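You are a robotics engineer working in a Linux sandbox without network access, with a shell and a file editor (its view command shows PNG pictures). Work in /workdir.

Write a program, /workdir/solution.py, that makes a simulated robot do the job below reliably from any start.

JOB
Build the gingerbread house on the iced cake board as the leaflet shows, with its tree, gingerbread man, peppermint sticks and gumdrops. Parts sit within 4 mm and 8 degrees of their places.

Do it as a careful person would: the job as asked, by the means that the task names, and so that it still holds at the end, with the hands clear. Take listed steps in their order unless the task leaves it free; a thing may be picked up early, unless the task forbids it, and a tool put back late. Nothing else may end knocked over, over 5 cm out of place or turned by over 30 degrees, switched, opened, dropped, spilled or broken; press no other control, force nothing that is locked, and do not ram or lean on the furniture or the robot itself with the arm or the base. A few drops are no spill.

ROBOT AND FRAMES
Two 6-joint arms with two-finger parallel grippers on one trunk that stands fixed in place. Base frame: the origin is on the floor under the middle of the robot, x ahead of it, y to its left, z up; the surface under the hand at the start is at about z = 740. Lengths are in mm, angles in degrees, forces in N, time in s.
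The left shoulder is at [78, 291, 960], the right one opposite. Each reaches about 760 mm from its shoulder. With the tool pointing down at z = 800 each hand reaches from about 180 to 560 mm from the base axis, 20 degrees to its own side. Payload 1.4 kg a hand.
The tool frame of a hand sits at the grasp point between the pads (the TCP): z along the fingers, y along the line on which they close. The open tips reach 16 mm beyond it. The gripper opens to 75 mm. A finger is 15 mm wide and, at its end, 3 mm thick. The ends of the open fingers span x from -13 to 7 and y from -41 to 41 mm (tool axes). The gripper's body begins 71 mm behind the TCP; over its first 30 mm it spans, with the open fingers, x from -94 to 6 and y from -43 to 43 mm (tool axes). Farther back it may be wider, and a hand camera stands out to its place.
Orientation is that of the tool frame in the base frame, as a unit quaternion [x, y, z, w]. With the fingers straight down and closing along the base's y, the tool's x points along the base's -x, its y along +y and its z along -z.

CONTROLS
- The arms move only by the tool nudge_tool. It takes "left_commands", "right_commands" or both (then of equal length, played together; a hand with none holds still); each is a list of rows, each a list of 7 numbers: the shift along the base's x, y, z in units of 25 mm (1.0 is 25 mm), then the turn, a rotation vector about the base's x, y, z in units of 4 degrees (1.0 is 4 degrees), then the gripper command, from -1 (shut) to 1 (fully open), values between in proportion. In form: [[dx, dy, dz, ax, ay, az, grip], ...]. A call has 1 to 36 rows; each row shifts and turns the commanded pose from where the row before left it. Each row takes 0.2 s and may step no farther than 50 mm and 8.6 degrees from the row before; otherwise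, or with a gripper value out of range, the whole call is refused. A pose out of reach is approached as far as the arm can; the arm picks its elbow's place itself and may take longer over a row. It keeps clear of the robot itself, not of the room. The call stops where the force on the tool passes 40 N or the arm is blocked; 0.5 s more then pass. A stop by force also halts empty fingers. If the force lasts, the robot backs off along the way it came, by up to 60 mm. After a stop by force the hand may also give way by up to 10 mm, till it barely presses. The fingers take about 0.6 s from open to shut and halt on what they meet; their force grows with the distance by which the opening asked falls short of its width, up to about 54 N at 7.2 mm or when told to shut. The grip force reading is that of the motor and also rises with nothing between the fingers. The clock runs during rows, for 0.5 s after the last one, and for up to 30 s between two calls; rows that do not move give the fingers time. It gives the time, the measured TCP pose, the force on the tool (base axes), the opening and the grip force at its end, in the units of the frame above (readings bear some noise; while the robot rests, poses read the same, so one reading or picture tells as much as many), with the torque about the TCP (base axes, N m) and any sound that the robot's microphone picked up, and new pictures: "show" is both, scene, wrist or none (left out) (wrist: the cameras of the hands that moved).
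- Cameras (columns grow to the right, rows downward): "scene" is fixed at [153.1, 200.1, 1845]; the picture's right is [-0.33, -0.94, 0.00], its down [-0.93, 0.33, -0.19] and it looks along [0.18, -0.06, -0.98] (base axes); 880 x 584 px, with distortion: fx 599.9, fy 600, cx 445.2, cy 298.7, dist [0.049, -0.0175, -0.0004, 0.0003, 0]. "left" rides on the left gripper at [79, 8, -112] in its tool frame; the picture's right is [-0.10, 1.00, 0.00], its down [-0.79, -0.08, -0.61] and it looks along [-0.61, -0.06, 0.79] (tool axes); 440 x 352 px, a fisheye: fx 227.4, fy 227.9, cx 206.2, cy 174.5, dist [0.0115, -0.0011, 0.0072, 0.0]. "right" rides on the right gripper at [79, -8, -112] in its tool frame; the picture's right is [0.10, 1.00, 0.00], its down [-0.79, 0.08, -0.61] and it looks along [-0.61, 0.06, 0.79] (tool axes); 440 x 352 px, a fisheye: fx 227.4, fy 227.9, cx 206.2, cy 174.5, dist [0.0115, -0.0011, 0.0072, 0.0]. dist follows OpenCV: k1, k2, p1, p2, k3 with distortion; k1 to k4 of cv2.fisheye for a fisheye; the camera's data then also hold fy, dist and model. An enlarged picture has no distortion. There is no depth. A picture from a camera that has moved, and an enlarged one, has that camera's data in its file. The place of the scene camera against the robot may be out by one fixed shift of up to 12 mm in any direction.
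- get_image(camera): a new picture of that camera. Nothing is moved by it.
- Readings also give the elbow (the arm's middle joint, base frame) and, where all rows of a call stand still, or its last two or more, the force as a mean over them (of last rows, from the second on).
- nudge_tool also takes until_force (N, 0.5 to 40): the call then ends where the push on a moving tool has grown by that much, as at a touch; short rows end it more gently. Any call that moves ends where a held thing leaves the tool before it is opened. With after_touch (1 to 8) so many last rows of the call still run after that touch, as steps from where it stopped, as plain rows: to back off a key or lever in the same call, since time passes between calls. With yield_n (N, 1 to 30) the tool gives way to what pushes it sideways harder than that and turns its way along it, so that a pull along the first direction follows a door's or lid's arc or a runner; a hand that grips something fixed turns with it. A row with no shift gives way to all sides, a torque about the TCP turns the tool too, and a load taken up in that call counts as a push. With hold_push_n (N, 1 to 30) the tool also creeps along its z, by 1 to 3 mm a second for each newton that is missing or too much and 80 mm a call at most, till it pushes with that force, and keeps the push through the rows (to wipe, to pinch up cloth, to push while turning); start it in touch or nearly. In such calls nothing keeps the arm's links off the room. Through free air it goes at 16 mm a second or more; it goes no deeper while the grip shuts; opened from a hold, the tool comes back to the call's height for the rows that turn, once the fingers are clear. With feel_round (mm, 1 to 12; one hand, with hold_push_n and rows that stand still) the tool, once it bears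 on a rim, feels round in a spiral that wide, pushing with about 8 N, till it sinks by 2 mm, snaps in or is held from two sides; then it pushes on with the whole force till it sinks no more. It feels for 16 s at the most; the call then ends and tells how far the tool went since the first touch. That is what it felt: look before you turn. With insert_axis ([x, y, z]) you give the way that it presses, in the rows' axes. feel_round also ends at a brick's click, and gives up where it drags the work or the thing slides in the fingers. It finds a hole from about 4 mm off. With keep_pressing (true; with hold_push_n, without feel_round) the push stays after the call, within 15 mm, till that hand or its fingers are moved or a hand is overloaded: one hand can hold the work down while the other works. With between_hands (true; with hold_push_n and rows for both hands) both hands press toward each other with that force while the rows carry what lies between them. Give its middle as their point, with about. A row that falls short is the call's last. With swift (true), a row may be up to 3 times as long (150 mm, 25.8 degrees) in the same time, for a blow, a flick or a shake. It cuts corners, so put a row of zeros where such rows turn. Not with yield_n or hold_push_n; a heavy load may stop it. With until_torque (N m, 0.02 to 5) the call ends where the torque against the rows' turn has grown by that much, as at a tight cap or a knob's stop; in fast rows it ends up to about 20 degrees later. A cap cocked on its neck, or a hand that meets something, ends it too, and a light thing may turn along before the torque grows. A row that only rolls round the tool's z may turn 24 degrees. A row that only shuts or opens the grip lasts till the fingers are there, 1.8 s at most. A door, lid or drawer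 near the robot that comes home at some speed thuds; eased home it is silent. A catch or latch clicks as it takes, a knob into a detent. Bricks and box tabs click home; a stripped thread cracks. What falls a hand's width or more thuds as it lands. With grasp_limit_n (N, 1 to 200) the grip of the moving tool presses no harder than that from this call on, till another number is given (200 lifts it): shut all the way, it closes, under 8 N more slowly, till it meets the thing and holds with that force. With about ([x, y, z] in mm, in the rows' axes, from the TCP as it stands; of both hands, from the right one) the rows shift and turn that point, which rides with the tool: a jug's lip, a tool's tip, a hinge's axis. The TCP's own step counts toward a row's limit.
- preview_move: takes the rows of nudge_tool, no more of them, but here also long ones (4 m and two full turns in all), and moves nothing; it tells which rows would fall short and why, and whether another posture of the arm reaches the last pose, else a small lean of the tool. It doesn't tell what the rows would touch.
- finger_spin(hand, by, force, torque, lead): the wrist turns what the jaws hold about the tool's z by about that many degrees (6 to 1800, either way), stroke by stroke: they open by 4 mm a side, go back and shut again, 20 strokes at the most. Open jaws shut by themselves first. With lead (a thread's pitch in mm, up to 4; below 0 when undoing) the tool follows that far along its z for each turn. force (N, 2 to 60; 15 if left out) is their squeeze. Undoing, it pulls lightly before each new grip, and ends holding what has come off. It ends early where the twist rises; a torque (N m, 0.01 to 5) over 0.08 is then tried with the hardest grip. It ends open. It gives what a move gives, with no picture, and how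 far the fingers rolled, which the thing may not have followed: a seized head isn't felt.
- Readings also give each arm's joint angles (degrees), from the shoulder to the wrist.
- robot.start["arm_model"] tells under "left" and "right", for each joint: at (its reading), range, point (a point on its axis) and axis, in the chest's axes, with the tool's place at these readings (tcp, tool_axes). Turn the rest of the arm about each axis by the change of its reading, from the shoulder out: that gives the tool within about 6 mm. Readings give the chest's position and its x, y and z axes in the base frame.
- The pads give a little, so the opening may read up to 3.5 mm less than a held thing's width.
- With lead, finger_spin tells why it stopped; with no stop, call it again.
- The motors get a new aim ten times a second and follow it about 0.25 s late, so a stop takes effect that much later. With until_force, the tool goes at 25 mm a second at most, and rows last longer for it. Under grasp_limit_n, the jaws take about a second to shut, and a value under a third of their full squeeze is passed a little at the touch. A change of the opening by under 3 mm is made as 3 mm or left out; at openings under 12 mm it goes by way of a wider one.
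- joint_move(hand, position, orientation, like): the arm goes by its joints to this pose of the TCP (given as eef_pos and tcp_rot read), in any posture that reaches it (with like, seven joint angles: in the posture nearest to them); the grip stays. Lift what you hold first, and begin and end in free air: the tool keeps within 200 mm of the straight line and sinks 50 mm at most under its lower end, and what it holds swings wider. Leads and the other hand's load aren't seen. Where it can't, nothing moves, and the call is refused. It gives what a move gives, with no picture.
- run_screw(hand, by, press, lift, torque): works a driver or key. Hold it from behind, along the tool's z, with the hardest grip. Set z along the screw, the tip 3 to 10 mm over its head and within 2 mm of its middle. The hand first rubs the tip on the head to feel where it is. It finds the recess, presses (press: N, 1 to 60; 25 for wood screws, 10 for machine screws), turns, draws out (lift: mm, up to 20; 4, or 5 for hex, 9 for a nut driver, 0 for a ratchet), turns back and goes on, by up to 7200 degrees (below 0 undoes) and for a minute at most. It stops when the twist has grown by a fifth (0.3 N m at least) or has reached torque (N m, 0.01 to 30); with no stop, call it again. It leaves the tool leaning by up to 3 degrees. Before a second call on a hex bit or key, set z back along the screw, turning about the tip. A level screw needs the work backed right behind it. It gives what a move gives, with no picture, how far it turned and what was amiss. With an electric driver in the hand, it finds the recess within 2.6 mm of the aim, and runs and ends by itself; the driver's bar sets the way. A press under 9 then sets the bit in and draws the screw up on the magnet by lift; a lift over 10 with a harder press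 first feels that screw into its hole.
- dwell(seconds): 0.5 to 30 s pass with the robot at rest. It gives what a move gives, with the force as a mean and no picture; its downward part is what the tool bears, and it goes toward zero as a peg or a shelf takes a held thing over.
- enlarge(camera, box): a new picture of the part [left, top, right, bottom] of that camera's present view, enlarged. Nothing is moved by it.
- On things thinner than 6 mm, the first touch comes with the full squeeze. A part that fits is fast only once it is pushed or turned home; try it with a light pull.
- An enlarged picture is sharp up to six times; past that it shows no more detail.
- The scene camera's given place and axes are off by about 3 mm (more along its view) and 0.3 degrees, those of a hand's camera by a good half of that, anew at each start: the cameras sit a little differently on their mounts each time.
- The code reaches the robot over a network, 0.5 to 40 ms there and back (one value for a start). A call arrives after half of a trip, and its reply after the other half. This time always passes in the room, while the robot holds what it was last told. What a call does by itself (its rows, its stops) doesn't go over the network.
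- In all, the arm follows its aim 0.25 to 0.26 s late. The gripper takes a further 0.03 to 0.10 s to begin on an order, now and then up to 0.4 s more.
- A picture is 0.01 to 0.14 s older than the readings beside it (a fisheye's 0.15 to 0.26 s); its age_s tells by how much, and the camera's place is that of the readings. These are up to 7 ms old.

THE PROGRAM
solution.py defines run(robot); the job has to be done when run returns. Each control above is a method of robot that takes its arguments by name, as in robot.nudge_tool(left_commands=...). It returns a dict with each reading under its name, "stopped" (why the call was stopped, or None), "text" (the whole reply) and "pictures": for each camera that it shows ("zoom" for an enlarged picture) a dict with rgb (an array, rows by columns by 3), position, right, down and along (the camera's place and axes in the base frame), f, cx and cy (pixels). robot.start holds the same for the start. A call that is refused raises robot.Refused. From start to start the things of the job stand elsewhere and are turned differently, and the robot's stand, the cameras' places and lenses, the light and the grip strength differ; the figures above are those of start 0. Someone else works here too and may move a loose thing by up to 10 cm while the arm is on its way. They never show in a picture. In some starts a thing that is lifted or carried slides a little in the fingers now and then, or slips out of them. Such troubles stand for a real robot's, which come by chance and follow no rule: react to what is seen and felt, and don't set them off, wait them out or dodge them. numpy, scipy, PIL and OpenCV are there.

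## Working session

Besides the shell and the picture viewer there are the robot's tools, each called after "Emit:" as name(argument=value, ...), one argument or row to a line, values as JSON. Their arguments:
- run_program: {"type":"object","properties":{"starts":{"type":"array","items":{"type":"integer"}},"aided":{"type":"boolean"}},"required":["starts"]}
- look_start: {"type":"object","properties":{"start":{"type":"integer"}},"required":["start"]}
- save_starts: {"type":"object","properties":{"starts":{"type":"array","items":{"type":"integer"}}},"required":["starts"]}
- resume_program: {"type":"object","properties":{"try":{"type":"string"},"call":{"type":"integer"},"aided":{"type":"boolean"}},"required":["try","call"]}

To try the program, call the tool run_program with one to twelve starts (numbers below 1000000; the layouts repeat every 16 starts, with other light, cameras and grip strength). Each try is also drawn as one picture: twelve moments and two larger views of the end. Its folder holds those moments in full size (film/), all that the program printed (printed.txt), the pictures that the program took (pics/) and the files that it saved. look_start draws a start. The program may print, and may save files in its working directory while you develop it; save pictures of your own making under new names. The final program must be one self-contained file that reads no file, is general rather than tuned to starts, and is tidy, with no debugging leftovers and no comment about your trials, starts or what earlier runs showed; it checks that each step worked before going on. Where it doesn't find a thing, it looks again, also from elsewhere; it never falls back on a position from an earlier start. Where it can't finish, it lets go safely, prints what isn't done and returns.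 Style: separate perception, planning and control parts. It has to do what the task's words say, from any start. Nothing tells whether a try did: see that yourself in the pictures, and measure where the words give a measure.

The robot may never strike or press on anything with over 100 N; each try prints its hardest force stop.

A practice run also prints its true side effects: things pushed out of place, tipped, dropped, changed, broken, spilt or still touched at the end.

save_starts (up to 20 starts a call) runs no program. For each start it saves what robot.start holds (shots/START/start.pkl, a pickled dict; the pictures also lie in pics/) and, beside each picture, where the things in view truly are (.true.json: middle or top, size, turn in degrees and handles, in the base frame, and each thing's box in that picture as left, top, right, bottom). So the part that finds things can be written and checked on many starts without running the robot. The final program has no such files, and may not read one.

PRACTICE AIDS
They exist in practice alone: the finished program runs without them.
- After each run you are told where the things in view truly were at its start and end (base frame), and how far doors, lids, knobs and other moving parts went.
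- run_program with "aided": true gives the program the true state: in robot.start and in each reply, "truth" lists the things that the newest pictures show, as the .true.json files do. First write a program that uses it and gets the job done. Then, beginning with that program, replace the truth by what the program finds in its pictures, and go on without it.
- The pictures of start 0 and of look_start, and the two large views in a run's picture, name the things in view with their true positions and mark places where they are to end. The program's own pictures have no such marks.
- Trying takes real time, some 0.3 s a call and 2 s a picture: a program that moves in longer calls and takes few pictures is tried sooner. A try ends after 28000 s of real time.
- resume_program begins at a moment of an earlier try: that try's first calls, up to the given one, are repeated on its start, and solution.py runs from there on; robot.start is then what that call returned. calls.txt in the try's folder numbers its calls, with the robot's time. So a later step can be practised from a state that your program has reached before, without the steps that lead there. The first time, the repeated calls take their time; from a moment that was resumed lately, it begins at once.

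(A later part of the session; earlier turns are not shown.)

```bash
cd /workdir/dev; cat src/l_handle.py
```

```text
from k_moves import *

# ======================================================================================
# Control: taking a part and setting it in its place
# ======================================================================================

# How hard (N) parts are held; the cookies that are taken by their faces bear more.
SQUEEZE, FACE_SQUEEZE = {"roof": 3, "chimney": 5, "stick": 10, "lower tree half": 3, "upper tree half": 3}, 10
LIGHT_SQUEEZE = 3
# How closely (mm) a part is lined up before it goes past a catch, and the shifts tried when it is caught all the same.
LINED_UP, USUALLY_LINED_UP = {"roof": 0.8, "window gable": 1.1, "doorway gable": 1.1, "upper tree half": 1.1}, 1.6
SHIFTS = 0, 0, 1.2, -1.2, 0.6, -0.6, 2.2, -2.2
# How much of its outline has to show for a site, and for a part that has been let go.
LEAST_SITE_SHARE, SHOWS, ROUND_SHOWS, SHOWS_WELL = 0.4, 0.52, 0.33, 0.7
# How much more, or less, of the outline than usual has to show for a thing that is to be taken.
CLEARNESS = {"chimney": 1.4, **dict.fromkeys(ROUND, 0.75)}
# How far a part may be off its place, and the leans at which a cookie that has toppled rests on the icing.
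OFF_MM, OFF_DEGREES, TOPPLED = 3.8, 7.0, (34, -34)
# The heights from which a hand looks at a part that it comes for, and how far down the picture the part has to show.
STANDOFFS, LEAST_ROW = ((100, 85, 70), (70, 55), (45, 35)), 30
# The shares of its width to which a roof may be pinched, and how far (degrees) it may twist in the hand and be put back.
PINCHES, MOST_TWIST = np.linspace(0.94, 1.0, 5), 18
# Shutting the fingers can shatter the door. So they are set a little too narrow, and slide on to it over its round top.
WEDGE_GAPS, WEDGE_ASKS, WEDGE_HEIGHT = (28.65, 29.55), (29.1, 28.8, 29.4, 28.5, 29.7), 30.0
DOOR_WIDTH, DOOR_SQUEEZE = 30.1, 7


class Lost(Trouble):
    """A thing is not where it was thought to be."""

    def __init__(self, thing):
        super().__init__(f"lost sight of the {thing.name}")
        self.thing = thing


class Fallen(Lost):
    """A part has left the hand, or its place."""


class Moved(Trouble):
    """A thing has been found too far from where it was thought to be for the plan to hold."""


def spread_in_hand(arm, mm, degrees):
    """How far a held part may have slid, in its own axes: along the pads, and round the line between them."""
    closing = np.abs(arm.held.local[1, :3])
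    return np.r_[np.hypot(mm * (1 - closing ** 2), 0.5), np.hypot(degrees * closing, 1.0)]


def hover_height(scene, arm, T, direction, least):
    """The least height over a tool pose at which the arm has room to settle."""
    space, load = Space(scene, arm, other_postures=[]), load_of(arm)
    heights, rooms = least + np.arange(0, 45, 4.0), []
    for posture in arm.linkage.posture(raised(T, heights, direction)):
        reached = within_limits(arm, posture, 0.4)
        way = np.linspace(posture, arm.run_up(posture, -direction), 4) if reached else None
        rooms.append(space.clearance(way, max(arm.gap, arm.opening), load).min() if reached else -FAR)
    log("  room", max(rooms))
    if -FAR < max(rooms) < -4:
        raise Trouble(f"there is no room for the {arm.hand} arm")
    return heights[np.argmax(np.minimum(rooms, 3.0))]


def standoff(scene, arm, T, direction, heights, room=10.0):
    """A posture at the first of these heights over a tool pose that has room; else drawn back from it."""
    drawn_back = arm.linkage.nearest(T, arm.posture) - np.radians([[0, a + 0.09 * heights[0], 0, 0, 0, 0] for a in (2, 5, 9)])
    postures = arm.linkage.posture(raised(T, [*heights, heights[0] + 20], direction))
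    postures = np.vstack([postures[within_limits(arm, postures, 0.4)], drawn_back])
    rooms = Space(scene, arm, other_postures=[]).clearance(postures, max(arm.gap, arm.opening), load_of(arm))
    return postures[np.argmax(np.minimum(rooms, room))]


def look_at_loose(scene, arm, part, mm, degrees, least):
    """Corrects where the hand is against a part that it is to take; at least this share of the outline has to show."""
    root, first_look = part.chain()[-1], mm > 8
    around = apply(part.world, part.corners())
    view = arm.close_up(np.vstack([around + (30, 30, 0), around - (30, 30, 0)]))
    family, before, started = scene.family(root), root.local, arm.tool.local
    if first_look and root.name == "chimney" and root not in scene.fallen:
        scene.seek(root, [scene.snapshot(arm, view)], before[:2, 3] + [(-25,), (25,)], (4, 1), 3)
    free = {arm.tool: HAND_SPREAD * (1.6 if first_look else 1), root: resting(root, mm, degrees)}
    fit = best_fit([view], family, scene.near(part.position), free, 0.65 * (mm > 3))
    log("  look", part.name, fit.support(family), fit.support([part]), "hand", pose_twist(inverse(started) @ arm.tool.local)[:3], "thing", pose_twist(inverse(before) @ root.local)[:3], round(gap_between(before, root.local)[1], 1))
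    show(fit, [view])  # DEV
    if fit.support(family)[1] < least * CLEARNESS.get(root.name, 1):
        root.local, arm.tool.local = before, started
        raise Lost(root)
    if part.parent and part in scene.fallen and fit.support([part])[1] < 0.5 * least:
        raise Fallen(part)
    arm.adopt_tool_pose()
    if np.any(np.greater(gap_between(before, root.local), (25, 20))):
        raise Moved(f"the {root.name} has been moved")


def narrow_for_door(arm):
    """The opening comes in steps of a millimetre. The last order is too small a change to move the fingers; it keeps the
    gripper from closing on its own when the door parts them."""
    for opening in 3 * WEDGE_ASKS:
        arm.grip(opening - 5, 1, grasp_limit_n=200)
        arm.grip(opening, 1)
        arm.grip(DOOR_WIDTH, grasp_limit_n=DOOR_SQUEEZE)
        log("  narrowed", opening, arm.gap)
        if WEDGE_GAPS[0] < arm.gap < WEDGE_GAPS[1]:
            return
    raise Trouble("the fingers cannot be set for the door")


def vantage(scene, transfer, choices):
    """The standoff for the first choice of heights from which the hand's camera sees the part; else that for the last."""
    arm, middle = transfer.arm, (transfer.part.world @ transfer.part.middle)[:3, 3]
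    for heights in choices:
        posture = standoff(scene, arm, transfer.pick_pose(), transfer.way_out, heights)
        if arm.lens.pixels(apply(inverse(arm.linkage.tool(posture) @ arm.camera.local), middle))[1] > LEAST_ROW:
            break
    return posture


def hover_over(scene, transfer, least):
    """Brings the open hand to rest just over its grip on a part, looking on the way; gives the height."""
    arm, part = transfer.arm, transfer.part
    make_way(scene, scene.other(arm))
    arm.opening = transfer.grasp.width + transfer.margin
    for choices, mm, degrees in ((STANDOFFS, 12, 8), (STANDOFFS[-1:], 5, 3)):
        travel(scene, arm, vantage(scene, transfer, choices), -transfer.way_out)
        look_at_loose(scene, arm, part, mm, degrees, least)
        if not within_limits(arm, arm.linkage.posture(transfer.pick_pose()), 0.2):
            raise Trouble(f"the {part.name} is out of this grip's reach")
    if part.name == "door":
        narrow_for_door(arm)
    height = hover_height(scene, arm, transfer.pick_pose(), transfer.way_out, WEDGE_HEIGHT if part.name == "door" else 10)
    for tries in range(5):
        arm.close_in(transfer.pick_pose(height), -transfer.way_out)
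        look_at_loose(scene, arm, part, 2, 1.5, least)
        miss = pose_twist(inverse(transfer.pick_pose(height)) @ arm.tool.world)
        log("  hover", height, miss[:3], np.degrees(miss[3:]))
        if abs(miss[1]) < 2 + 0.4 * tries and np.linalg.norm(miss[:3]) < 4 + tries and np.linalg.norm(miss[3:]) < 0.04 + 0.01 * tries:
            return height
    raise Trouble(f"the hand does not come to rest over the {part.name}")


def shut(arm, part, width):
    """Shuts the fingers on a part; they try again where they rub on the table, or have overshot and would pinch a roof."""
    limit = FACE_SQUEEZE if width == COOKIE else SQUEEZE.get(part.name, LIGHT_SQUEEZE)
    for tries_left in (2, 1, 0):
        arm.grip(0, grasp_limit_n=limit)
        log("  gripped", arm.gap, arm.squeeze)
        if arm.gap > width + 2:
            arm.relax()
        elif part.name == "roof" and arm.squeeze > 2 * limit and tries_left:
            arm.grip(width + 6, 1)
        else:
            return


def take_hold(scene, transfer, least):
    """Grips a part where it stands; a look in which less than this share of the outline shows means that it has been moved."""
    arm, part, grasp = transfer.arm, transfer.part, transfer.grasp
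    height = hover_over(scene, transfer, least)
    arm.creep(transfer.pick_pose(height), transfer.pick_pose(), stall=STALL * (1 + (part.name == "door")))
    look_at_loose(scene, arm, part, 1, 1, 0.6 * least)
    miss = pose_twist(inverse(transfer.pick_pose()) @ arm.tool.world)[:3]
    log("  down", miss, arm.gap, arm.squeeze)
    if np.linalg.norm(miss) > 5:
        raise Lost(part.chain()[-1])
    if part.name != "door":
        shut(arm, part, grasp.width)
    if abs(arm.gap - grasp.width + 1) > 3.5 or arm.squeeze < 0.5:
        raise Lost(part.chain()[-1])


def pick(scene, transfer, least):
    """Takes a part and lifts it clear, noting how it could be put back."""
    arm, part, grasp = transfer.arm, transfer.part, transfer.grasp
    take_hold(scene, transfer, least)
    lay = part.lies
    if not lay:
        back = parking(scene, part, part.parent, part.local @ turn(X, transfer.lean))
        transfer.back = Transfer(part, back, arm, grasp, 0, back.places[0])
    slide, way = (inverse(transfer.pick_pose()) @ arm.tool.world)[:3, 3] * (1, 0, 1), transfer.way_out
    part.parent, part.local, arm.held = arm.tool, shift(*-slide) @ inverse(grasp.local), part
    scene.fallen.discard(part)
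    if part.name == "roof":
        pinch(part, PINCHES.mean())
    draw_out(arm, way, 14, LIFT_OUT, part.local[:3, 3])
    log("  lifted", arm.gap, arm.squeeze)
    view = arm.close_up(apply(part.world, part.corners()))
    fit = best_fit([view], [part], scene.near(part.position), {part: spread_in_hand(arm, 2, 3)})
    if lay and part.name == "stick":
        centre_stick(part, [scene.snapshot(arm, view)])
    log("  in hand", fit.support([part]), degrees_of(inverse(fit.start[0]) @ part.local))
    show(fit, [view])  # DEV


def holds(arm, transfer):
    return arm.held is transfer.part and arm.gap > transfer.grasp.width - 4.5 and arm.squeeze > 0.3


def let_go(scene, arm, site):
    """Notes that the part in a hand now stands on a site."""
    part, arm.held = arm.held, None
    part.attach(None if site is scene.ground else site)
    part.mesh = SHAPES[part.name]


def draw_out(arm, direction, carefully, in_all, point=(0, 0, 0)):
    """Moves the hand straight out of a tight place: first by creeping, and then freely."""
    start = arm.tool.world
    arm.creep(start, shift(*(carefully * direction)) @ start, point)
    arm.follow((arm.line(shift(*(in_all * direction)) @ start), 2 * FINE_PACE))


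def pinch(part, share):
    """A roof gives in the grip: it gets narrower along the line between the fingers."""
    closing = part.local[1, :3]
    part.squash = pose(np.eye(3) - (1 - share) * np.outer(closing, closing))
    part.mesh = SHAPES[part.name].moved(part.squash)


def measure_pinch(part, views, watched, others, free):
    start, scores = [b.local for b in free], []
    for share in PINCHES:
        pinch(part, share)
        scores.append(Fit(views, watched, others, free, (16, *NARROW)).closeness(part))
        for body, local in zip(free, start):
            body.local = local
    weights = np.maximum(np.array(scores) - 0.75 * max(scores), 0) + 1e-9
    log("  pinch", np.array(scores) * 100, np.average(PINCHES, weights=weights) * 100)
    pinch(part, np.average(PINCHES, weights=weights))


def look_at_site(scene, site, arms, part, spread, bases=(), pinched=False):
    """Corrects, from one or both hands' cameras, where they, a part and those it is to rest on are against a site."""
    around = apply(part.world, part.corners())
    under = np.c_[around[:, :2], np.full(8, BOARD_TOP)]
    views = [arm.close_up(np.vstack([around, under + (45, 45, 0), under - (45, 45, 0)])) for arm in arms]
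    built = [b for b in scene.family(site) if b is not part]
    free = {part: spread, **{arm.tool: HAND_SPREAD for arm in arms}, **{base: (0.5, 0.5, 0.1, 0.3, 0.1, 0.3) for base in bases}}
    if built:
        free[site] = resting(site, 1.0, 0.3) if site is scene.board else resting(site, 3.0, 2.0)
    if pinched:
        measure_pinch(part, views, [part, *built], scene.near(part.position), free)
    fit = best_fit(views, [part, *built], scene.near(part.position), free, 0.35 if part.name in ROUND else 0.6)
    log("  board", [(fit.support(built, a.camera), fit.support([part], a.camera)) for a in arms], "part", degrees_of(inverse(fit.start[0]) @ part.local), "hands", [gap_between(s, a.tool.local) for s, a in zip(fit.start[1:], arms)])
    show(fit, views)  # DEV
    if built and fit.support(built)[1] < LEAST_SITE_SHARE:
        for body, local in zip(fit.free, fit.start):
            body.local = local
        raise Lost(site)
    for arm in arms:
        arm.adopt_tool_pose()
    return fit


class Setting:
    """Brings a held part over its place, with the other hand watching, and lowers it into its seat."""

    def __init__(self, scene, transfer):
        self.scene, self.transfer, self.arm, self.part = scene, transfer, transfer.arm, transfer.part
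        self.eyes, self.entry, self.drop = [self.arm], transfer.step.entry, transfer.step.drop
        self.site = transfer.step.site or scene.board
        self.bases = [b for b in scene.family(scene.board) if b.name in transfer.step.bases and b.name in COOKIES]
        self.trial = np.zeros(2)

    @property
    def place(self):
        return self.site.world @ self.transfer.place

    def astray(self, base):
        """How far the top of a part that this one fits into is off its own place, in this part's axes."""
        top = 0.8 * base.corners()[-1] * Z
        return (apply(base.local, top) - apply(self.scene.places[base], top)) * (1, 1, 0) @ self.transfer.place[:3, :3]

    def track(self, height):
        """The pose that the part is to have at a height over its seat; on the last stretch it leads its bases back."""
        aside = np.mean([self.astray(base) for base in self.bases] or [np.zeros(3)], axis=0)
        return self.place @ shift(*(np.clip(height / 25, 0, 1) * aside)) @ shift(*self.trial, height)

    def tool_at(self, height):
        return self.track(height) @ inverse(self.part.local)

    @property
    def up(self):
        return unit((self.track(self.entry + 1) - self.track(self.entry))[:3, 3])

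    def marks(self):
        """The points of the part that are caught, if it is."""
        return np.zeros((1, 3)) if self.part.name in ROUND else self.part.corners()[::2]

    def heights(self):
        return apply(inverse(self.track(0)) @ self.part.world, self.marks())[:, 2]

    def off_track(self):
        """By how much the worst of the marks is off its way down, along the part's x and y."""
        T = inverse(self.track(self.heights().mean())) @ self.part.world
        return np.abs(apply(T, self.marks()) - self.marks())[:, :2].max(axis=0)

    def look(self, mm, degrees, pinched=False):
        """Finds how the part is in the hand and over the site; gives the share of it that shows."""
        if not holds(self.arm, self.transfer):
            raise Fallen(self.part)
        fit = look_at_site(self.scene, self.site, self.eyes, self.part, spread_in_hand(self.arm, mm, degrees), self.bases, pinched)
        return fit.support([self.part])[1]

    def watching_postures(self, own_postures):
        """Where the other hand sees the part well, and is clear of this arm in each of its postures."""
        points, normals, _ = surface(self.part.mesh, 12.0)
        T, watcher = self.part.world, self.scene.other(self.arm)
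        return watching_postures(self.scene, watcher, apply(T, points), normals @ T[:3, :3].T, other_postures=own_postures)

    def approach(self):
        scene, arm, watcher = self.scene, self.arm, self.scene.other(self.arm)
        travel(scene, arm, standoff(scene, arm, self.tool_at(0), self.up, self.entry + np.array([30, 22, 14])), -self.up)
        with scene.supposing(self.part, None, self.track(self.entry)):
            postures = self.watching_postures([arm.posture, arm.linkage.nearest(self.tool_at(0), arm.posture)])
        self.eyes = [arm, watcher] if travel_to_any(scene, watcher, postures) else [arm]
        self.look(4, 4, self.part.name == "roof")

    def note(self, *what):  # DEV
        log(*what, self.heights(), "off", self.off_track(), "place", degrees_of(inverse(self.place) @ self.part.world), "TRUE", true_place(self.part, self.transfer), "astray", [self.astray(b)[:2] for b in self.bases])

    def hover(self):
        """Comes to rest over the seat, closely enough for the rest to be made up on the way down."""
        height = hover_height(self.scene, self.arm, self.tool_at(0), self.up, self.entry + 11)
        for tries in range(6):
            self.arm.close_in(self.tool_at(height), -self.up)
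            self.look(1, 1)
            miss = pose_twist(inverse(self.track(self.heights().mean())) @ self.part.world)
            self.note("  hover", height)  # DEV
            askew = miss[3:5] if self.part.name in ROUND else miss[3:]
            if np.linalg.norm(miss[:2]) < 2.2 + 0.3 * tries and np.degrees(np.abs(askew).max()) < 0.8 + 0.3 * tries:
                return
        raise Trouble(f"the {self.part.name} does not come to rest over its place")

    def descend(self, height, stall=STALL):
        """Lowers the part to a height over its seat, and looks; tells whether the hand got there."""
        now, arrived = self.heights().mean(), True
        if now > height + 1:
            arrived = self.arm.creep(self.tool_at(now), self.tool_at(height), self.part.local[:3, 3], stall)
            self.look(1, 1.5)
            self.note("  moved", height, arrived)  # DEV
        return arrived

    def rise(self, height):
        """Lifts the part straight off what holds it up."""
        for _ in range(3):
            start, by = self.arm.tool.world, max(height - self.heights().min(), 4)
            self.arm.creep(start, shift(*(by * self.up)) @ start, self.part.local[:3, 3], 2 * STALL)
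            self.look(2, 5)
            self.note("  risen")  # DEV
            if self.heights().min() > height - 3:
                return

    def slide(self, by, point, stall):
        """Moves the hand by a little, in the place's axes."""
        start = self.arm.tool.world
        self.arm.creep(start, shift(*(self.place[:3, :3] @ by)) @ start, point, stall)

    def lined_up(self, axis, tries):
        miss, within = self.off_track() - 0.15 * tries, LINED_UP.get(self.part.name, USUALLY_LINED_UP)
        return miss[axis] < within and miss[1 - axis] < 2.2

    def sink(self, catch):
        """Lowers the part, pressing lightly; tells whether all its lower corners have come past the catch."""
        for depth in (catch - 5, catch - 7):
            arrived = self.descend(max(depth, 1.5 - self.drop), SOFT_STALL)
            heights = self.heights()
            if heights.max() < max(catch - 3.5, self.drop):
                return True
            if np.ptp(heights) > 3.5 or (not arrived and heights.max() < catch + 2):
                break
        return False

    def get_past(self, catch, axis):
        """Lines the part up just over a catch and takes it past; if it is caught, tries a little to either side."""
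        jams = 0
        for tries in range(12):
            self.trial[axis] = SHIFTS[jams % len(SHIFTS)]
            if catch == self.entry:
                self.hover()
            else:
                self.descend(catch + 12)
            self.descend(catch + 4.5)
            if self.lined_up(axis, tries):
                if self.sink(catch):
                    return
                log("  JAM", self.trial, self.heights())
                jams += 1
            self.rise(catch + (5 if catch == self.entry else 16))
        raise Trouble(f"the {self.part.name} does not go into its place")

    def centre(self, point):
        """Takes a point of the tool back over the place's middle line, if it has strayed."""
        for _ in range(2):
            aside = apply(inverse(self.place) @ self.arm.tool.world, point)[1]
            if abs(aside) < 1.3:
                return
            self.slide(-aside * Y, point, SOFT_STALL)
            self.look(1, 3)
            self.note("  centred", aside)  # DEV

    def push_home(self):
        """A cookie that is held by its edges turns between the fingers; it leans as much as they are off its middle line."""
        for stall in (SOFT_STALL, STALL):
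            self.descend(1.5 - self.drop, stall)
            if self.heights().max() < self.drop:
                break
        if self.heights().max() > self.drop + 2.5:
            raise Trouble(f"the {self.part.name} does not go all the way down")
        if self.part.name in EDGE_GRIPS and self.transfer.grasp.width != COOKIE:
            self.centre(PAD_DEPTH * Z)

    def steady(self):
        """Keeps the loosened fingers evenly round a cookie that stands by itself, and sets it upright if it leans on one."""
        arm, part, pads = self.arm, self.part, PAD_DEPTH * Z
        for _ in range(3):
            look_at_site(self.scene, self.site, self.eyes, part, (0.7, 0.7, 0.3, 4, 0.5, 1))
            _, aside, height = apply(inverse(self.place) @ arm.tool.world, pads)
            lean = pose_twist(inverse(self.transfer.place) @ part.local)[3]
            leans = abs(lean) > np.radians(2.5)
            log("  steady", aside, np.degrees(lean), "TRUE", true_place(part, self.transfer))
            if abs(aside) < 2.5 and not leans:
                return
            self.slide((np.clip(aside + lean * height, -2.5, 2.5) * leans - aside) * Y, pads, STALL)

    def release(self):
        """Lets go in two steps, so that a part that rocks is still kept from falling."""
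        scene, arm, part, step, width = self.scene, self.arm, self.part, self.transfer.step, self.transfer.grasp.width
        arm.relax()
        arm.grip(width + PLACE_MARGIN - 3.3, 2)
        let_go(scene, arm, self.site)
        if width == COOKIE and not step.bases and not step.site:
            with suppress(Lost):
                self.steady()
        arm.grip(width + PLACE_MARGIN, 2)
        part.local = blend(part.local, self.transfer.place, 1 if step.site else 0.5)
        draw_out(arm, self.place[:3, 2], 24, 45, (0, 0, 10))

    def look_at_rest(self):
        """Finds the part that has been let go, in its place or leaning on the icing; gives the share of it that shows."""
        part, place, found = self.part, self.transfer.place, []
        guesses = [part.local] + [place @ shift(z=2) @ turn(X, lean) for lean in TOPPLED if part.name in COOKIES]
        for part.local in guesses:
            with suppress(Lost):
                fit = look_at_site(self.scene, self.site, self.eyes, part, (2, 2, 1, 3, 3, 3))
                found.append((fit.support([part])[1], part.local))
                log("  SET", part.name, degrees_of(inverse(place) @ part.local), fit.support([part]), "TRUE", true_place(part, self.transfer))
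                if found[-1][0] > SHOWS_WELL:
                    break
        share, part.local = max(found, key=lambda result: result[0], default=(0, guesses[0]))
        return share

    def is_home(self):
        """Whether the part is in its place; the more often it has been set, the less an error of sight is let to count."""
        part = self.part
        miss = pose_twist(inverse(self.transfer.place @ part.middle) @ part.local @ part.middle)
        miss[2], miss[5] = max(miss[2], miss[2] / 3), miss[5] * (part.name not in ROUND)
        lenience = 1 + 0.2 * sum(failed[0] is part for failed in self.scene.failed)
        lenience *= 0.75 if part.name == "chimney" else 1
        return np.linalg.norm(miss[:3]) < OFF_MM * lenience and np.degrees(np.linalg.norm(miss[3:])) < OFF_DEGREES * lenience

    def check(self):
        """Looks, from other sides too if need be, whether the part has stayed in its place."""
        scene, part, watcher, sightings = self.scene, self.part, self.scene.other(self.arm), []
        stands, expected = [watcher.camera.position], part.local
        for _ in range(4):
            share = self.look_at_rest()
            if share > (ROUND_SHOWS if part.name in ROUND else SHOWS):
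                sightings.append((share, part.local))
                if self.is_home():
                    scene.places[part] = self.transfer.place
                    return
            _, part.local = max(sightings, key=lambda sighting: sighting[0], default=(0, expected))
            if len(sightings) == 2:
                break
            if travel_to_any(scene, watcher, away_from(watcher, self.watching_postures([self.arm.posture]), stands)):
                self.eyes, stands = [self.arm, watcher], [*stands, watcher.camera.position]
        raise Trouble(f"the {part.name} is off its place") if sightings else Fallen(part)

    def carry_out(self):
        self.approach()
        try:
            for catch, axis in self.transfer.step.catches:
                self.get_past(catch, axis)
            self.push_home()
        except Trouble:
            if holds(self.arm, self.transfer):
                draw_out(self.arm, self.up, *np.maximum(self.entry - self.heights().min() + np.array([4, 20]), 5), self.part.local[:3, 3])
            raise
        self.release()
        if not self.transfer.step.site:
            self.check()
        make_way(self.scene, self.scene.other(self.arm))


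class RoofSetting(Setting):
    """The gables seldom stand just right for both slots, so a roof comes down aslant and takes one tab after the other."""

    def __init__(self, scene, transfer):
        super().__init__(scene, transfer)
        self.bases.sort(key=lambda gable: (inverse(transfer.place) @ gable.local)[1, 3])
        self.jams, self.low = [0, 0], 0
        self.choose_slant()

    def choose_slant(self):
        """The end that goes first is the one that suits the arm; or else that whose gable is farther off its place."""
        costs = []
        for self.low in (0, 1):
            costs.append(strain(self.arm, self.tool_at(0)) - 0.5 * abs(self.astray(self.bases[self.low])[1]))
        self.low = int(np.argmin(costs))

    def marks(self):
        return apply(self.part.squash, ROOF_SLOTS)

    def track(self, height):
        gates = ROOF_SLOTS - self.marks() + [self.astray(gable) + SHIFTS[jams % len(SHIFTS)] * Y for gable, jams in zip(self.bases, self.jams)]
        side = 2 * self.low - 1
        aside = gates.mean(axis=0) * (0.5, 1, 0) + (height - TAB_HEIGHT) / SLANT_DROP * side * (gates[1] - gates[0]) / 2 * Y
        return self.place @ shift(*aside[:2], height) @ turn(X, -side * SLANT)

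    def heights(self):
        return apply(inverse(self.place) @ self.part.world, self.marks())[:, 2]

    def look(self, mm, degrees, pinched=False):
        """A roof that meets something may twist any way round its knob."""
        if super().look(mm, degrees, pinched) < 0.6:
            look_at_site(self.scene, self.site, self.eyes, self.part, (2, 2, 2, 10, 10, 10), self.bases)

    def sink(self, catch):
        if self.descend(TAB_HEIGHT - 1, SOFT_STALL) or self.heights().min() < TAB_HEIGHT - 1:
            self.descend(0, SOFT_STALL)
            if self.heights().max() < TAB_HEIGHT - 3.2:
                return True
            self.jams[np.argmax(self.heights())] += 1
        else:
            self.jams[self.low] += 1
        log("  JAM", self.jams, self.low, self.heights())
        return False

    def get_past(self, catch, axis):
        for tries in range(12):
            self.choose_slant()
            self.hover()
            self.descend(catch + 4.5)
            if self.lined_up(axis, tries) and self.sink(catch):
                return
            self.rise(TAB_HEIGHT + 5)
            if gap_between(self.part.local, inverse(self.transfer.grasp.local))[1] > MOST_TWIST:
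                break
        raise Trouble("a roof does not go over the gables' tabs")

    def push_home(self):
        """Presses the roof down; if it has drawn the gables aside on its way, it takes them back."""
        self.slide(-(self.heights().mean() + 2) * Z, self.part.local[:3, 3], SOFT_STALL)
        self.look(1, 1.5)
        self.note("  pressed")  # DEV
        self.centre(self.part.local[:3, 3])


def set_down(scene, transfer):
    on_gables = transfer.part.name == "roof" and transfer.step.bases
    (RoofSetting if on_gables else Setting)(scene, transfer).carry_out()


def draw_board(scene, transfer, goal):
    """Draws the board over the table by a pair of its beads of icing; the fingers may slip off them on the way."""
    arm, board = transfer.arm, scene.board
    pressed = shift(z=-3) @ arm.tool.world
    with suppress(Stopped):
        for T in (pressed, shift(z=-2) @ goal @ inverse(board.world) @ pressed):
            arm.follow((arm.line(T), FINE_PACE), **STEADILY)
    log("  dragged", arm.gap, arm.squeeze)
    board.local = blend(board.local, goal, 0.6)
    arm.relax()
    arm.grip(transfer.grasp.width + transfer.margin)
    draw_out(arm, Z, 14, 60)
    look_at_loose(scene, arm, board, 12, 8, 0.5)
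    log("  drawn", board.local[:2, 3], yaw_of(board.local), "goal", goal[:2, 3], yaw_of(goal))
```

```bash
cd /workdir/dev; cat src/g_arm.py
```

```text
from f_kinematics import *

# ======================================================================================
# Control: one arm with its hand and camera
# ======================================================================================

ROW_MM, ROW_DEGREES, MOST_ROWS = 25.0, 4.0, 36
TRAVEL_PACE, CAREFUL_PACE, FINE_PACE = 34.0, 12.0, 4.0
# Friction and play leave a joint short of its aim by the same amount only if it always comes from the same side.
USUAL_SIDES = np.array([1, 1, 1, -1, 1, 1])
# An arm that swings farther inward meets the mast behind the shoulders.
LEAST_BEND, MOST_SWING = np.radians([9, 92])
RUN_UP = np.radians([0.9, 0.6, 1.2, 1.2, 1.8, 5.0])
FRICTION, SLACK = np.radians([0.1, 0.4, 0.2, 0.55, 0.25, 0.2]), np.radians(0.15)
MOST_SAG = np.radians([1.5, 2.5, 4.0, 3.5, 2.5, 3.0])
CREEP_STEP, CREEP_GAIN, ARRIVED, CLOSE_ENOUGH = 3.0, 0.5, 0.6, 0.25
# A joint that has to turn faster than this (per mm of the way) cannot be kept from turning back.
BRISK = np.radians(0.06)
# How far the tool may fall behind its aim before it counts as held up; the arm presses with about 0.8 N for each mm.
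STALL, SOFT_STALL = 4.5, 2.5
# In a yielding move the arm keeps its elbow steady, and so follows a line more closely.
STEADILY = {"yield_n": 30}


class Trouble(Exception):
    """A step did not go as planned."""


class Stopped(Trouble):
    """The robot stopped a move: the hand has met something, or has lost what it held."""


class FellShort(Trouble):
    """The robot ended a move at a pose that it cannot or will not reach."""


def pose_in(reading, hand):
    return pose(Rotation.from_quat(reading[hand + "_tcp_rot"]).as_matrix(), reading[hand + "_eef_pos"])


def camera_pose(picture):
    axes = np.array([picture["right"], picture["down"], picture["along"]]).T
    return pose(Rotation.from_matrix(axes).as_matrix(), picture["position"])


class Arm:
    """One arm. Its true posture is the one read + bias; the one read is the one aimed at + sag - friction."""

    def __init__(self, robot, hand):
        self.robot, self.hand, self.linkage = robot, hand, Linkage(robot.start, hand)
        picture = robot.start["pictures"][hand]
        self.aim = pose_in(robot.start, hand)
        self.tool = Body(hand + " hand", self.aim, PALM)
        self.camera = Body(hand + " camera", inverse(self.aim) @ camera_pose(picture), parent=self.tool)
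        self.fingers = [Body("finger", np.eye(4), FINGERS[side], self.tool) for side in (1, -1)]
        self.links = [Body("link", np.eye(4), block((-36, -36, -30), (36, 36, length + 20), UNSURE))
                      for length in self.linkage.lengths[:2]]
        self.parts = [self.tool, *self.fingers, *self.links]
        self.lens = View(picture, self.camera)
        self.offsets, self.bias, self.sag, self.sides = np.zeros((4, 6))
        self.opening, self.held = WIDEST, None
        self._note(robot.start)
        self.wanted = self.read

    def _note(self, reading):
        joints = np.radians(np.array(reading[self.hand + "_joint angles"])[Linkage.JOINTS])
        self.read = self.linkage.nearest(pose_in(reading, self.hand), joints)
        self.gap, self.squeeze = reading[self.hand + "_finger_gap"], reading[self.hand + "_finger_force"]
        for side, finger in zip((1, -1), self.fingers):
            finger.local = shift(y=side * self.gap / 2)
        self.set_bias(self.bias)

    def set_bias(self, bias):
        self.bias = bias
        joints, self.tool.local = self.linkage.frames(self.posture)
        for link, first, last in zip(self.links, joints, joints[1:]):
            along = unit(last - first)
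            across = unit(np.cross(Z, along))
            link.local = pose(np.c_[across, np.cross(along, across), along], first)

    def adopt_tool_pose(self):
        """Takes the tool's pose, as pictures have corrected it, for the true one."""
        self.set_bias(self.linkage.nearest(self.tool.local, self.posture) - self.read)

    @property
    def posture(self):
        return self.read + self.bias

    @property
    def aimed(self):
        return self.linkage.nearest(self.aim, self.read)

    @property
    def limits(self):
        limits = self.linkage.limits + self.offsets[:, None]
        limits[0, 1] = MOST_SWING
        limits[2, 0] = self.linkage.crook + LEAST_BEND + max(self.offsets[2], 0)
        return limits

    def _timed(self, postures, pace):
        """Tool poses, one for each row, along the postures: about pace mm apart, closer at both ends."""
        fine = np.vstack([np.linspace(a, b, 16, endpoint=False) for a, b in zip(postures, postures[1:])] + [postures[-1:]])
        T = self.linkage.tool(fine)
        turns = Rotation.from_matrix(T[1:, :3, :3] @ T[:-1, :3, :3].transpose(0, 2, 1)).magnitude()
        steps = np.maximum(np.linalg.norm(np.diff(T[:, :3, 3], axis=0), axis=1), 270 * turns)
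        way = np.r_[0, np.cumsum(steps + 1e-9)]
        count = int(np.ceil(way[-1] / pace + min(way[-1] / pace, 2.0)))
        speed = np.minimum(np.minimum(np.arange(count) + 1, count - np.arange(count)), 3)
        marks = np.cumsum(speed) / speed.sum() * way[-1]
        return list(self.linkage.tool(np.stack([np.interp(marks, way, joint) for joint in fine.T], axis=1)))

    def _send(self, poses, **options):
        for first in range(0, len(poses), MOST_ROWS):
            line = [self.aim, *poses[first:first + MOST_ROWS]]
            rows = [[*((b[:3, 3] - a[:3, 3]) / ROW_MM).tolist(),
                     *(np.degrees(rot_log(b @ inverse(a))) / ROW_DEGREES).tolist(), 2 * self.opening / WIDEST - 1]
                    for a, b in zip(line, line[1:])]
            try:
                reply = self.robot.nudge_tool(**{self.hand + "_commands": rows}, **options)
            except self.robot.Refused as refusal:
                log("REFUSED", refusal)
                self.wanted = self.read
                raise FellShort(str(refusal)) from refusal
            self._note(reply)
            self.aim = line[-1]
            if reply["stopped"] or "out of reach" in reply["text"]:
                log("INTERRUPTED", self.hand, reply["stopped"], [l for l in reply["text"].split("\n") if "reach" in l])
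                self.aim, self.wanted = self.linkage.tool(self.read), self.read
                raise Stopped(reply["stopped"]) if reply["stopped"] else FellShort(f"the {self.hand} arm does not reach")

    def _aims(self, postures):
        """The aims for true postures: each joint is led by its friction, in the way that it turns next."""
        aims = []
        for posture in np.array(postures) - self.bias:
            self.sides = np.clip(self.sides + (posture - self.wanted) / SLACK, -1, 1)
            aims += [q - self.sag + FRICTION * self.sides for q in (self.wanted, posture)]
            self.wanted = posture
        low, high = self.linkage.limits.T + np.radians([[0.4], [-0.4]])
        low[2] = self.linkage.crook + 0.75 * LEAST_BEND
        return np.clip(aims, low, high)

    def follow(self, *legs, **options):
        """Each leg is (true postures, pace); the arm pauses at the end of each."""
        poses, last = [], self.aimed
        for postures, pace in legs:
            aims = np.vstack([last, self._aims(postures)])
            poses += self._timed(aims, pace)
            poses, last = poses + poses[-1:], aims[-1]
        self._send(poses, **options)

    def line(self, last):
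        """True postures along the straight line to a tool pose."""
        postures = [self.wanted + self.bias]
        first = self.linkage.tool(postures[0])
        for share in np.linspace(0, 1, int(gap_between(first, last)[0] / 10) + 2)[1:]:
            postures.append(self.linkage.nearest(blend(first, last, share), postures[-1]))
        return postures[1:]

    def _onward(self, track, point, step, sides, gain):
        """Turns of the joints, none against its side, that move a point of the tool by a step and towards its track."""
        T, slopes = self.linkage.slopes(self.posture)
        miss = pose_twist(inverse(T @ shift(*point)) @ track @ shift(*point))
        miss[:3] *= max(1 - CLOSE_ENOUGH / (np.linalg.norm(miss[:3]) + 1e-9), 0)
        slopes[:3] += np.cross(slopes[3:].T, point).T
        weights = np.repeat((1, 45), 3)[:, None]
        forward = np.r_[step @ T[:3, :3], 0, 0, 0]
        plain = np.linalg.lstsq(weights * slopes, forward, rcond=None)[0]
        wish = weights[:, 0] * (forward + gain * miss * np.repeat((1, 0.5), 3))
        return sides * nnls(np.vstack([weights * slopes, 10 * np.eye(6)]) * sides, np.r_[wish, 10 * plain])[0]

    def creep(self, first, last, point=(0, 0, 0), stall=STALL):
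        """Goes along the line between two true tool poses in short steps, keeping a point of the tool on its track.

        No joint turns back on the way, so that friction and play stay taken up. Tells whether the point arrived; it has
        not if it fell behind by stall.
        """
        start, way = apply(first, point), apply(last, point) - apply(first, point)
        heading, length = unit(way), np.linalg.norm(way)

        def progress(read):
            return (apply(self.linkage.tool(read + self.bias), point) - start) @ heading

        if progress(self.wanted) < progress(self.read):
            self.wanted = self.read
        rates = self.posture - self.linkage.nearest(shift(*-heading) @ self.tool.world, self.posture)
        sides = np.where(np.where(np.abs(rates) > BRISK, rates, self.sides) < 0, -1, 1)
        while (done := progress(self.read)) < length - ARRIVED:
            behind, step = progress(self.wanted) - done, np.clip(length - done, 1.5, CREEP_STEP)
            if behind > stall:
                return False
            turns = self._onward(blend(first, last, done / length), point, step * heading, sides, CREEP_GAIN * (behind < 2))
            aims = np.array([self.aimed, self._aims([self.wanted + self.bias + turns])[-1]])
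            self._send(self._timed(aims, 1.5 * CAREFUL_PACE), **STEADILY)
            miss = apply(self.tool.world, point) - start - progress(self.read) * heading  # DEV
            log("      creep", progress(self.read), progress(self.wanted) - progress(self.read), miss, np.degrees(turns))
            if progress(self.read) - done > 0.7 * step:
                self._take_stock()
        return True

    def _take_stock(self):
        """Notes how far the joints hang off their aims, now that nothing holds the tool up."""
        self.sag, self.wanted = self.read - self.aimed + FRICTION * self.sides, self.read

    def run_up(self, posture, heading=-Z):
        """The posture from which to come to rest at this one, ready to move on along the heading."""
        T = self.linkage.tool(posture)
        rates = (self.linkage.nearest(shift(*(32 * heading)) @ T, posture) - posture) / 4
        sides = np.where(np.abs(rates) > np.radians(0.05), np.sign(rates), USUAL_SIDES)
        return posture - rates - RUN_UP * sides

    def settle(self, posture, heading=-Z, route=(), **options):
        """Comes to rest at a true posture in free air, by way of the route and a run-up."""
        legs = [([*route, self.run_up(posture, heading)], TRAVEL_PACE), ([posture], 2 * FINE_PACE)]
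        self.follow(*legs, **options)
        self._take_stock()
        excess = np.max(np.abs(self.sag) / MOST_SAG)
        if excess > 1:
            log("RESYNC", self.hand, np.degrees(self.sag))
            self.aim, self.sag = self.linkage.tool(self.read + FRICTION * self.sides), np.zeros(6)
        if excess > 2:
            raise FellShort(f"the {self.hand} arm is held up")

    def close_in(self, T, heading):
        """Comes to rest at a true tool pose nearby."""
        self.settle(self.linkage.nearest(T, self.posture), heading, **STEADILY)

    def relax(self):
        """Takes the aim back to where the tool is held up, so that it no longer presses."""
        self.wanted, self.sides = self.read, np.zeros(6)
        self._send(self._timed(np.array([self.aimed, self.read - self.sag]), CAREFUL_PACE), **STEADILY)

    def grip(self, opening, rows=3, **options):
        self.opening = float(opening)
        self._send([self.aim] * rows, **options)

    def picture(self, box=None):
        if box is None:
            return View(self.robot.get_image(camera=self.hand)["pictures"][self.hand], self.camera)
        return View(self.robot.enlarge(camera=self.hand, box=[int(v) for v in box])["pictures"]["zoom"], self.camera)

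    def close_up(self, points, margin=14, least=84):
        """An enlarged picture of the part of the view that holds these points of the world."""
        pixels = self.lens.pixels(apply(inverse(self.camera.world), points))
        pixels = pixels[np.isfinite(pixels[:, 0])]
        if not len(pixels):
            return self.picture()
        low, high = (np.clip(p, (50, 0), (370, 205)) for p in (pixels.min(axis=0) - margin, pixels.max(axis=0) + margin))
        half = np.clip((high - low) / 2, least / 2, 115)
        middle = np.clip((low + high) / 2, half, self.lens.size - half)
        return self.picture([*(middle - half), *(middle + half)])
```

```bash
cd /workdir/dev; cat src/k_moves.py src/m_job.py
```

```text
from j_plan import *

# ======================================================================================
# Control: travelling, looking and surveying the table
# ======================================================================================

SURVEY = np.radians([(-22, -21, 108, 83, 90, 0), (-14, -4, 80, 83, 90, 0), (-5, -25, 100, 83, 90, 0),
                     (16, -4, 80, 83, 90, 0), (22, -21, 108, 83, 90, 0), (45, -25, 100, 83, 90, 0)])
SURVEY_BOXES = (45, 0, 225, 180), (195, 0, 375, 180)
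PARKED = TUCKED + np.radians([-25, 0, 0, 0, 0, 0])
# How far a route is to stay off everything, and how steeply it is to leave the things near its ends; the safest first.
ROUTE_MARGINS = (26, STEEP_SLOPE), *((margin, GENTLE_SLOPE) for margin in (22, 12, 6, 0))
SEARCH_HEIGHT, SEARCH_REACH = 880.0, 130.0
FINGERS_BOX = (96, 0, 316, 180)
HAND_SPREAD = np.repeat((2.5, 0.6), 3)
LOOSE = ("wide rack", "narrow rack", "roof", "roof", "chimney", "stick holder", "red gumdrop", "green gumdrop",
         "yellow gumdrop")


def go_by_route(scene, arm, posture, heading, margins):
    """Brings an arm to rest at a posture, with the first of the margins that leaves a way; tells whether it got there."""
    space, gap = Space(scene, arm), max(arm.gap, arm.opening)
    if space.apart(posture[None], gap)[0] < 12:
        return False
    routes = (space.route(arm.posture, arm.run_up(posture, heading), gap, load_of(arm), *margin) for margin in margins)
    routes = ((log("  no route", arm.hand, m) if r is None else r) for r, m in zip(routes, margins))  # DEV
    stops = next((stops for stops in routes if stops is not None), None)
    if stops is None:
        return False
    arm.set_bias(arm.offsets)
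    try:
        arm.settle(posture, heading, stops)
    except FellShort:
        return False
    return True


def make_way(scene, arm):
    """Parks an empty arm, if there is a way for it."""
    if not arm.held and np.abs(arm.posture - PARKED).max() > 0.2:
        go_by_route(scene, arm, PARKED, -Z, ROUTE_MARGINS)


def travel(scene, arm, posture, heading=-Z):
    """Brings an arm to rest at a posture, round everything; the other arm makes way if it has to."""
    if not go_by_route(scene, arm, posture, heading, ROUTE_MARGINS[:2]):
        make_way(scene, scene.other(arm))
        if not go_by_route(scene, arm, posture, heading, ROUTE_MARGINS):
            raise Trouble(f"there is no way for the {arm.hand} arm")


def travel_to_any(scene, arm, postures):
    """Goes to the first of the postures to which there is an easy way; tells whether there was one."""
    return any(np.abs(posture - arm.posture).max() < 1e-6 or go_by_route(scene, arm, posture, -Z, ROUTE_MARGINS[:2])
               for posture in postures)


def sweep(scene, arm):
    """Enlarged pictures of an arm's side of the table, and whole ones of its middle, each with the posture read."""
    tiles, wide = [], []
    for posture in SURVEY:
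        travel(scene, arm, posture)
        tiles += [(arm.read, arm.picture(box)) for box in SURVEY_BOXES]
        if posture[0] > np.radians(10):
            wide.append((arm.read, arm.picture()))
    return tiles, wide


def snapshots_of(scene, arm, shots):
    """The pictures of a sweep, placed by the joint offsets as they are known now."""
    now, snapshots = arm.tool.local, []
    for read, view in shots:
        arm.tool.local = arm.linkage.tool(read + arm.offsets)
        snapshots.append(Snapshot(view, scene.tints.get(arm, 0), [scene.mount, arm.tool, *arm.fingers]))
    arm.tool.local = now
    return snapshots


def sight_board(scene, arm, view):
    """Corrects the tool's pose by a picture of the board, without trusting it much; tells whether that worked."""
    board, tool = scene.board, arm.tool.local
    fit = Fit([view], [board], arm.parts, {arm.tool: (15, 15, 15, 4, 4, 4)}, (24, 18, 12, 9, 7, 5, 3))
    if fit.support([board])[1] < 0.72:
        known, arm.tool.local = board.local, tool
        scene.seek(board, [scene.snapshot(arm, view)], known[:2, 3] + [(-80, -80), (80, 80)], (15, 4))
        arm.tool.local = known @ inverse(board.local) @ scene.seen_from @ inverse(arm.camera.local)
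        board.local = known
        fit = Fit([view], [board], arm.parts, {arm.tool: (15, 15, 15, 4, 4, 4)}, (9, 5, 3))
    log("board", arm.hand, fit.support([board]), gap_between(tool, arm.tool.local))
    return fit.support([board])[1] > 0.72 and fit.support([board])[0] > 100


def calibrate(scene):
    """Each hand looks at the board from many postures; the same pictures tell where its camera sits."""
    calibration, placed = Calibration(scene.arms, scene.board), []
    for arm in scene.arms:
        travel(scene, scene.other(arm), PARKED)
        postures, _ = viewpoints(arm, scene.board.position, (240, 300, 360, 410), range(45, 90, 10), range(-40, 41, 20))
        views = []
        for posture in spread_out(postures[Space(scene, arm).clearance(postures, arm.gap) > 35], 8):
            if travel_to_any(scene, arm, [posture]):
                view = arm.picture(FINGERS_BOX)
                if sight_board(scene, arm, view):
                    views.append(view)
                    placed.append(view.fixed(scene.board))
                    calibration.add(arm)
                    calibration.solve()
        if len(views) < 4:
            raise Trouble(f"the {arm.hand} camera does not see the board")
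        before = arm.camera.local  # DEV
        Fit(views, arm.fingers, arm.parts, {arm.camera: (1.5, 1.5, 1.5, 0.05, 0.05, 0.05)}, (10, 5, 3))
        log("hand-eye", pose_twist(inverse(before) @ arm.camera.local)[:3], "miss", calibration.solve(), np.degrees(arm.offsets))
    calibration.solve()
    scene.place_mount(placed)


def inspect(scene, part):
    """Finds how a fallen part lies, from close by and from several sides; tells whether it shows."""
    points, normals, _ = surface(part.mesh, 8.0)
    points, normals, snapshots = apply(part.world, points), normals @ part.world[:3, :3].T, []
    for arm in scene.arms:
        postures = np.array(watching_postures(scene, arm, points, normals))
        for posture in spread_out(postures, 2) if len(postures) else ():
            if travel_to_any(scene, arm, [posture]):
                view = arm.close_up(np.vstack([points + (30, 30, 0), points - (30, 30, 0)]))
                snapshots.append(scene.snapshot(arm, view, scene.landmarks(part)))
    if not snapshots:
        return False
    share = scene.seek(part, snapshots, points.mean(axis=0)[:2] + [(-30,), (30,)], (3, 0.7), 4)
    if share < SURE_SHARE:
        share = scene.find_lean(part, snapshots, share)
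    if part.name in ROUND:
        part.local = part.local @ turn(Z, np.degrees(np.arctan2(*-part.local[2, 1::-1])))
    if part.name == "stick":
        centre_stick(part, snapshots)
        if part.upright[:2] @ part.position[:2] > 0:
            part.local = part.local @ part.middle @ turn(X, 180) @ inverse(part.middle)
    log("inspected", part.name, share, (part.world @ part.middle)[:3, 3], part.upright)
    return share > 0.8 * LEAST_SHARE


def search(scene, thing):
    """Looks for a thing on the table: round where it was thought to be, from several sides, and then everywhere."""
    last, known = thing.local, scene.landmarks(thing)
    spots = [np.array(spot) for spot in product((230, 420, 600), range(-440, 561, 200))]
    spots = [last[:2, 3]] * 3 + sorted(filter(scene.on_table, spots), key=lambda spot: np.linalg.norm(spot - last[:2, 3]))
    snapshots = []
    for spot in spots:
        area = np.clip(spot + [(-SEARCH_REACH,), (SEARCH_REACH,)], *WORK_AREA)
        cells = np.array([(x, y, TABLE_Z + 10) for x in np.linspace(*area[:, 0], 9) for y in np.linspace(*area[:, 1], 9)])
        unseen = 0.3 ** sum((s.sample(cells[None])[1][0] for s in snapshots), np.zeros(len(cells)))
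        thing.local = shift(z=-200) @ last
        for arm in sorted(scene.arms, key=lambda a: (bool(a.held), np.linalg.norm(a.linkage.base[:2] - spot))):
            postures = watching_postures(scene, arm, cells, np.outer(unseen, Z), SEARCH_HEIGHT)
            if travel_to_any(scene, arm, away_from(arm, postures, [s.view.camera.position for s in snapshots[-2:]])):
                snapshots.append(scene.snapshot(arm, arm.close_up(cells), known))
                share = scene.seek(thing, snapshots, area, (4, 1))
                if share > 0.6 * LEAST_SHARE and inspect(scene, thing) if thing in scene.fallen else share > LEAST_SHARE:
                    return
                break
    thing.local = shift(z=-200) @ last
    raise Trouble(f"the {thing.name} is not to be found")


def survey(scene):
    """Finds the board, calibrates the arms on it, and finds all other things."""
    tiles, sightings = {}, []
    for arm in scene.arms:
        travel(scene, scene.other(arm), PARKED)
        tiles[arm], wide = sweep(scene, arm)
        scene.tints[arm] = table_tint(snapshots_of(scene, arm, tiles[arm]))
        for snapshot in snapshots_of(scene, arm, wide):
            share = scene.seek(scene.board, [snapshot], np.array([(230, -200), (680, 260)]), (15, 4), 3)
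            sightings.append((share, scene.board.local))
    scene.board.local = max(sightings, key=lambda sighting: sighting[0])[1]
    calibrate(scene)
    snapshots = [s for arm in scene.arms for s in snapshots_of(scene, arm, tiles[arm])]
    scene.table = table_outline(snapshots)
    found, doubtful = scene.board, []
    for name in LOOSE:
        for snapshot in snapshots:
            snapshot.cover(scene.family(found))
        found = scene.add(name)
        if scene.seek(found, snapshots) < LEAST_SHARE:
            found.local = shift(z=-200) @ found.local
            doubtful.append(found)
    for thing in doubtful:
        search(scene, thing)
    scene.note_far_edge()
    scene.unseen = []
from l_handle import *

# ======================================================================================
# The job: step by step, with other tries where a step fails
# ======================================================================================


def back_off(arm):
    """Lifts a hand straight up, as far as it readily goes."""
    postures = np.array(arm.line(shift(z=60) @ arm.tool.world))
    reached = np.cumprod(within_limits(arm, postures, 0.2)) > 0
    if reached.any():
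        arm.follow((postures[reached], CAREFUL_PACE))


def free_hand(scene, transfer):
    """After a failed try: a held part is put back or down, and the hand is opened and lifted. Tells whether it lost one."""
    arm = transfer.arm
    for way in ways_back(scene, transfer) if holds(arm, transfer) else ():
        with suppress(Trouble):
            set_down(scene, way)
            return False
        if not holds(arm, transfer):
            break
    if holds(arm, transfer):
        with suppress(Trouble):
            travel_to_any(scene, arm, low_over_table(scene, transfer))
    slipped = bool(arm.held)
    if slipped:
        let_go(scene, arm, scene.ground)
    opening = max(transfer.grasp.width + transfer.margin, arm.gap)
    for move in (arm.relax, lambda: arm.grip(opening), lambda: back_off(arm)):
        with suppress(Trouble):
            move()
    return slipped


def find_fallen(scene, part, seats=()):
    """A part that slips out just over a seat drops into it; else it is sought on the table and the board."""
    scene.fallen.add(part)
    for seat in filter(None, seats):
        site = seat.step.site or scene.board
        if site is not scene.ground and gap_between(part.world, site.world @ seat.place)[0] < seat.step.entry + 5:
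            part.parent, part.local = site, seat.place
            return
    part.parent, part.local = None, shift(*part.position[:2], TABLE_Z - 200)
    if part.name in COOKIES:
        raise Trouble(f"the {part.name} has fallen flat")
    search(scene, part)


def attempt(scene, transfer, action):
    """Tells whether the action worked; if not, it leaves things ready for another try."""
    try:
        action()
        return True
    except Trouble as trouble:
        log("TROUBLE", type(trouble).__name__, trouble)
        at_fault = not isinstance(trouble, (Lost, Moved))
        if free_hand(scene, transfer):
            at_fault = False
            find_fallen(scene, transfer.part, (transfer.back, transfer))
        elif isinstance(trouble, Fallen):
            find_fallen(scene, transfer.part)
        elif isinstance(trouble, Lost):
            before = trouble.thing.local
            search(scene, trouble.thing)
            at_fault = gap_between(before, trouble.thing.local)[0] < 20
        if at_fault:
            scene.failed.add((transfer.part, transfer.arm, transfer.grasp))
        scene.note_far_edge()
        return False


def bring_board_near(scene, groups):
    """Draws the board to where the job is easier, in several goes if need be."""
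    goal = None
    for _ in range(5):
        if scene.places: return  # DEV
        transfer = plan_board_shift(scene, groups) if goal is None else plan_rest_of_shift(scene, goal)
        if not transfer:
            return
        if attempt(scene, transfer, lambda: take_hold(scene, transfer, 0.5)):
            goal = scene.board.world @ transfer.place if goal is None else goal
            attempt(scene, transfer, lambda: draw_board(scene, transfer, goal))


def build(scene, steps):
    """Does one of the steps, and gives it."""
    for least in (0.5, 0.5, 0.5, 0.45, 0.4, 0.35, 0.3):
        plan = plan_group(scene, steps)
        if not plan:
            raise Trouble(f"the {steps[0].name} is out of reach")
        transfer = plan[0]
        log("PLAN", transfer.part.name, transfer.arm.hand, round(transfer.cost, 1), transfer.lean, transfer.margin, transfer.grasp.local[:3, 2:].T, "RELAY" * (transfer.last is not transfer))
        if attempt(scene, transfer, lambda: (pick(scene, transfer, least), set_down(scene, transfer))) and transfer.step in steps:
            return transfer.step
    raise Trouble(f"the {steps[0].name} does not stay in its place")


def build_all(scene, groups):
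    """Takes the steps that are done out of their groups; a step is left out if one that it builds on is."""
    missing = set()
    for steps in groups:
        try:
            while steps and missing.isdisjoint(steps[0].bases):
                steps.remove(build(scene, steps))
        except Trouble as trouble:
            log("GIVEN UP", trouble)
            print("Giving up a step:", trouble)
        missing.update(step.name for step in steps)


def run(robot):
    scene, groups = Scene([Arm(robot, hand) for hand in ("left", "right")]), leaflet()
    try:
        survey(scene)
        groups = leaflet()  # DEV
        bring_board_near(scene, groups)
        build_all(scene, groups)
    except Trouble as trouble:
        log("STOPPED", trouble)
        print("Stopping:", trouble)
    for arm in scene.arms:
        with suppress(Trouble):
            travel(scene, arm, PARKED)
    undone = [step.name for steps in groups for step in steps]
    log("DONE", undone, true_all(scene))
    print("Not done: " + ", ".join(undone) if undone else "The house is built.")
```

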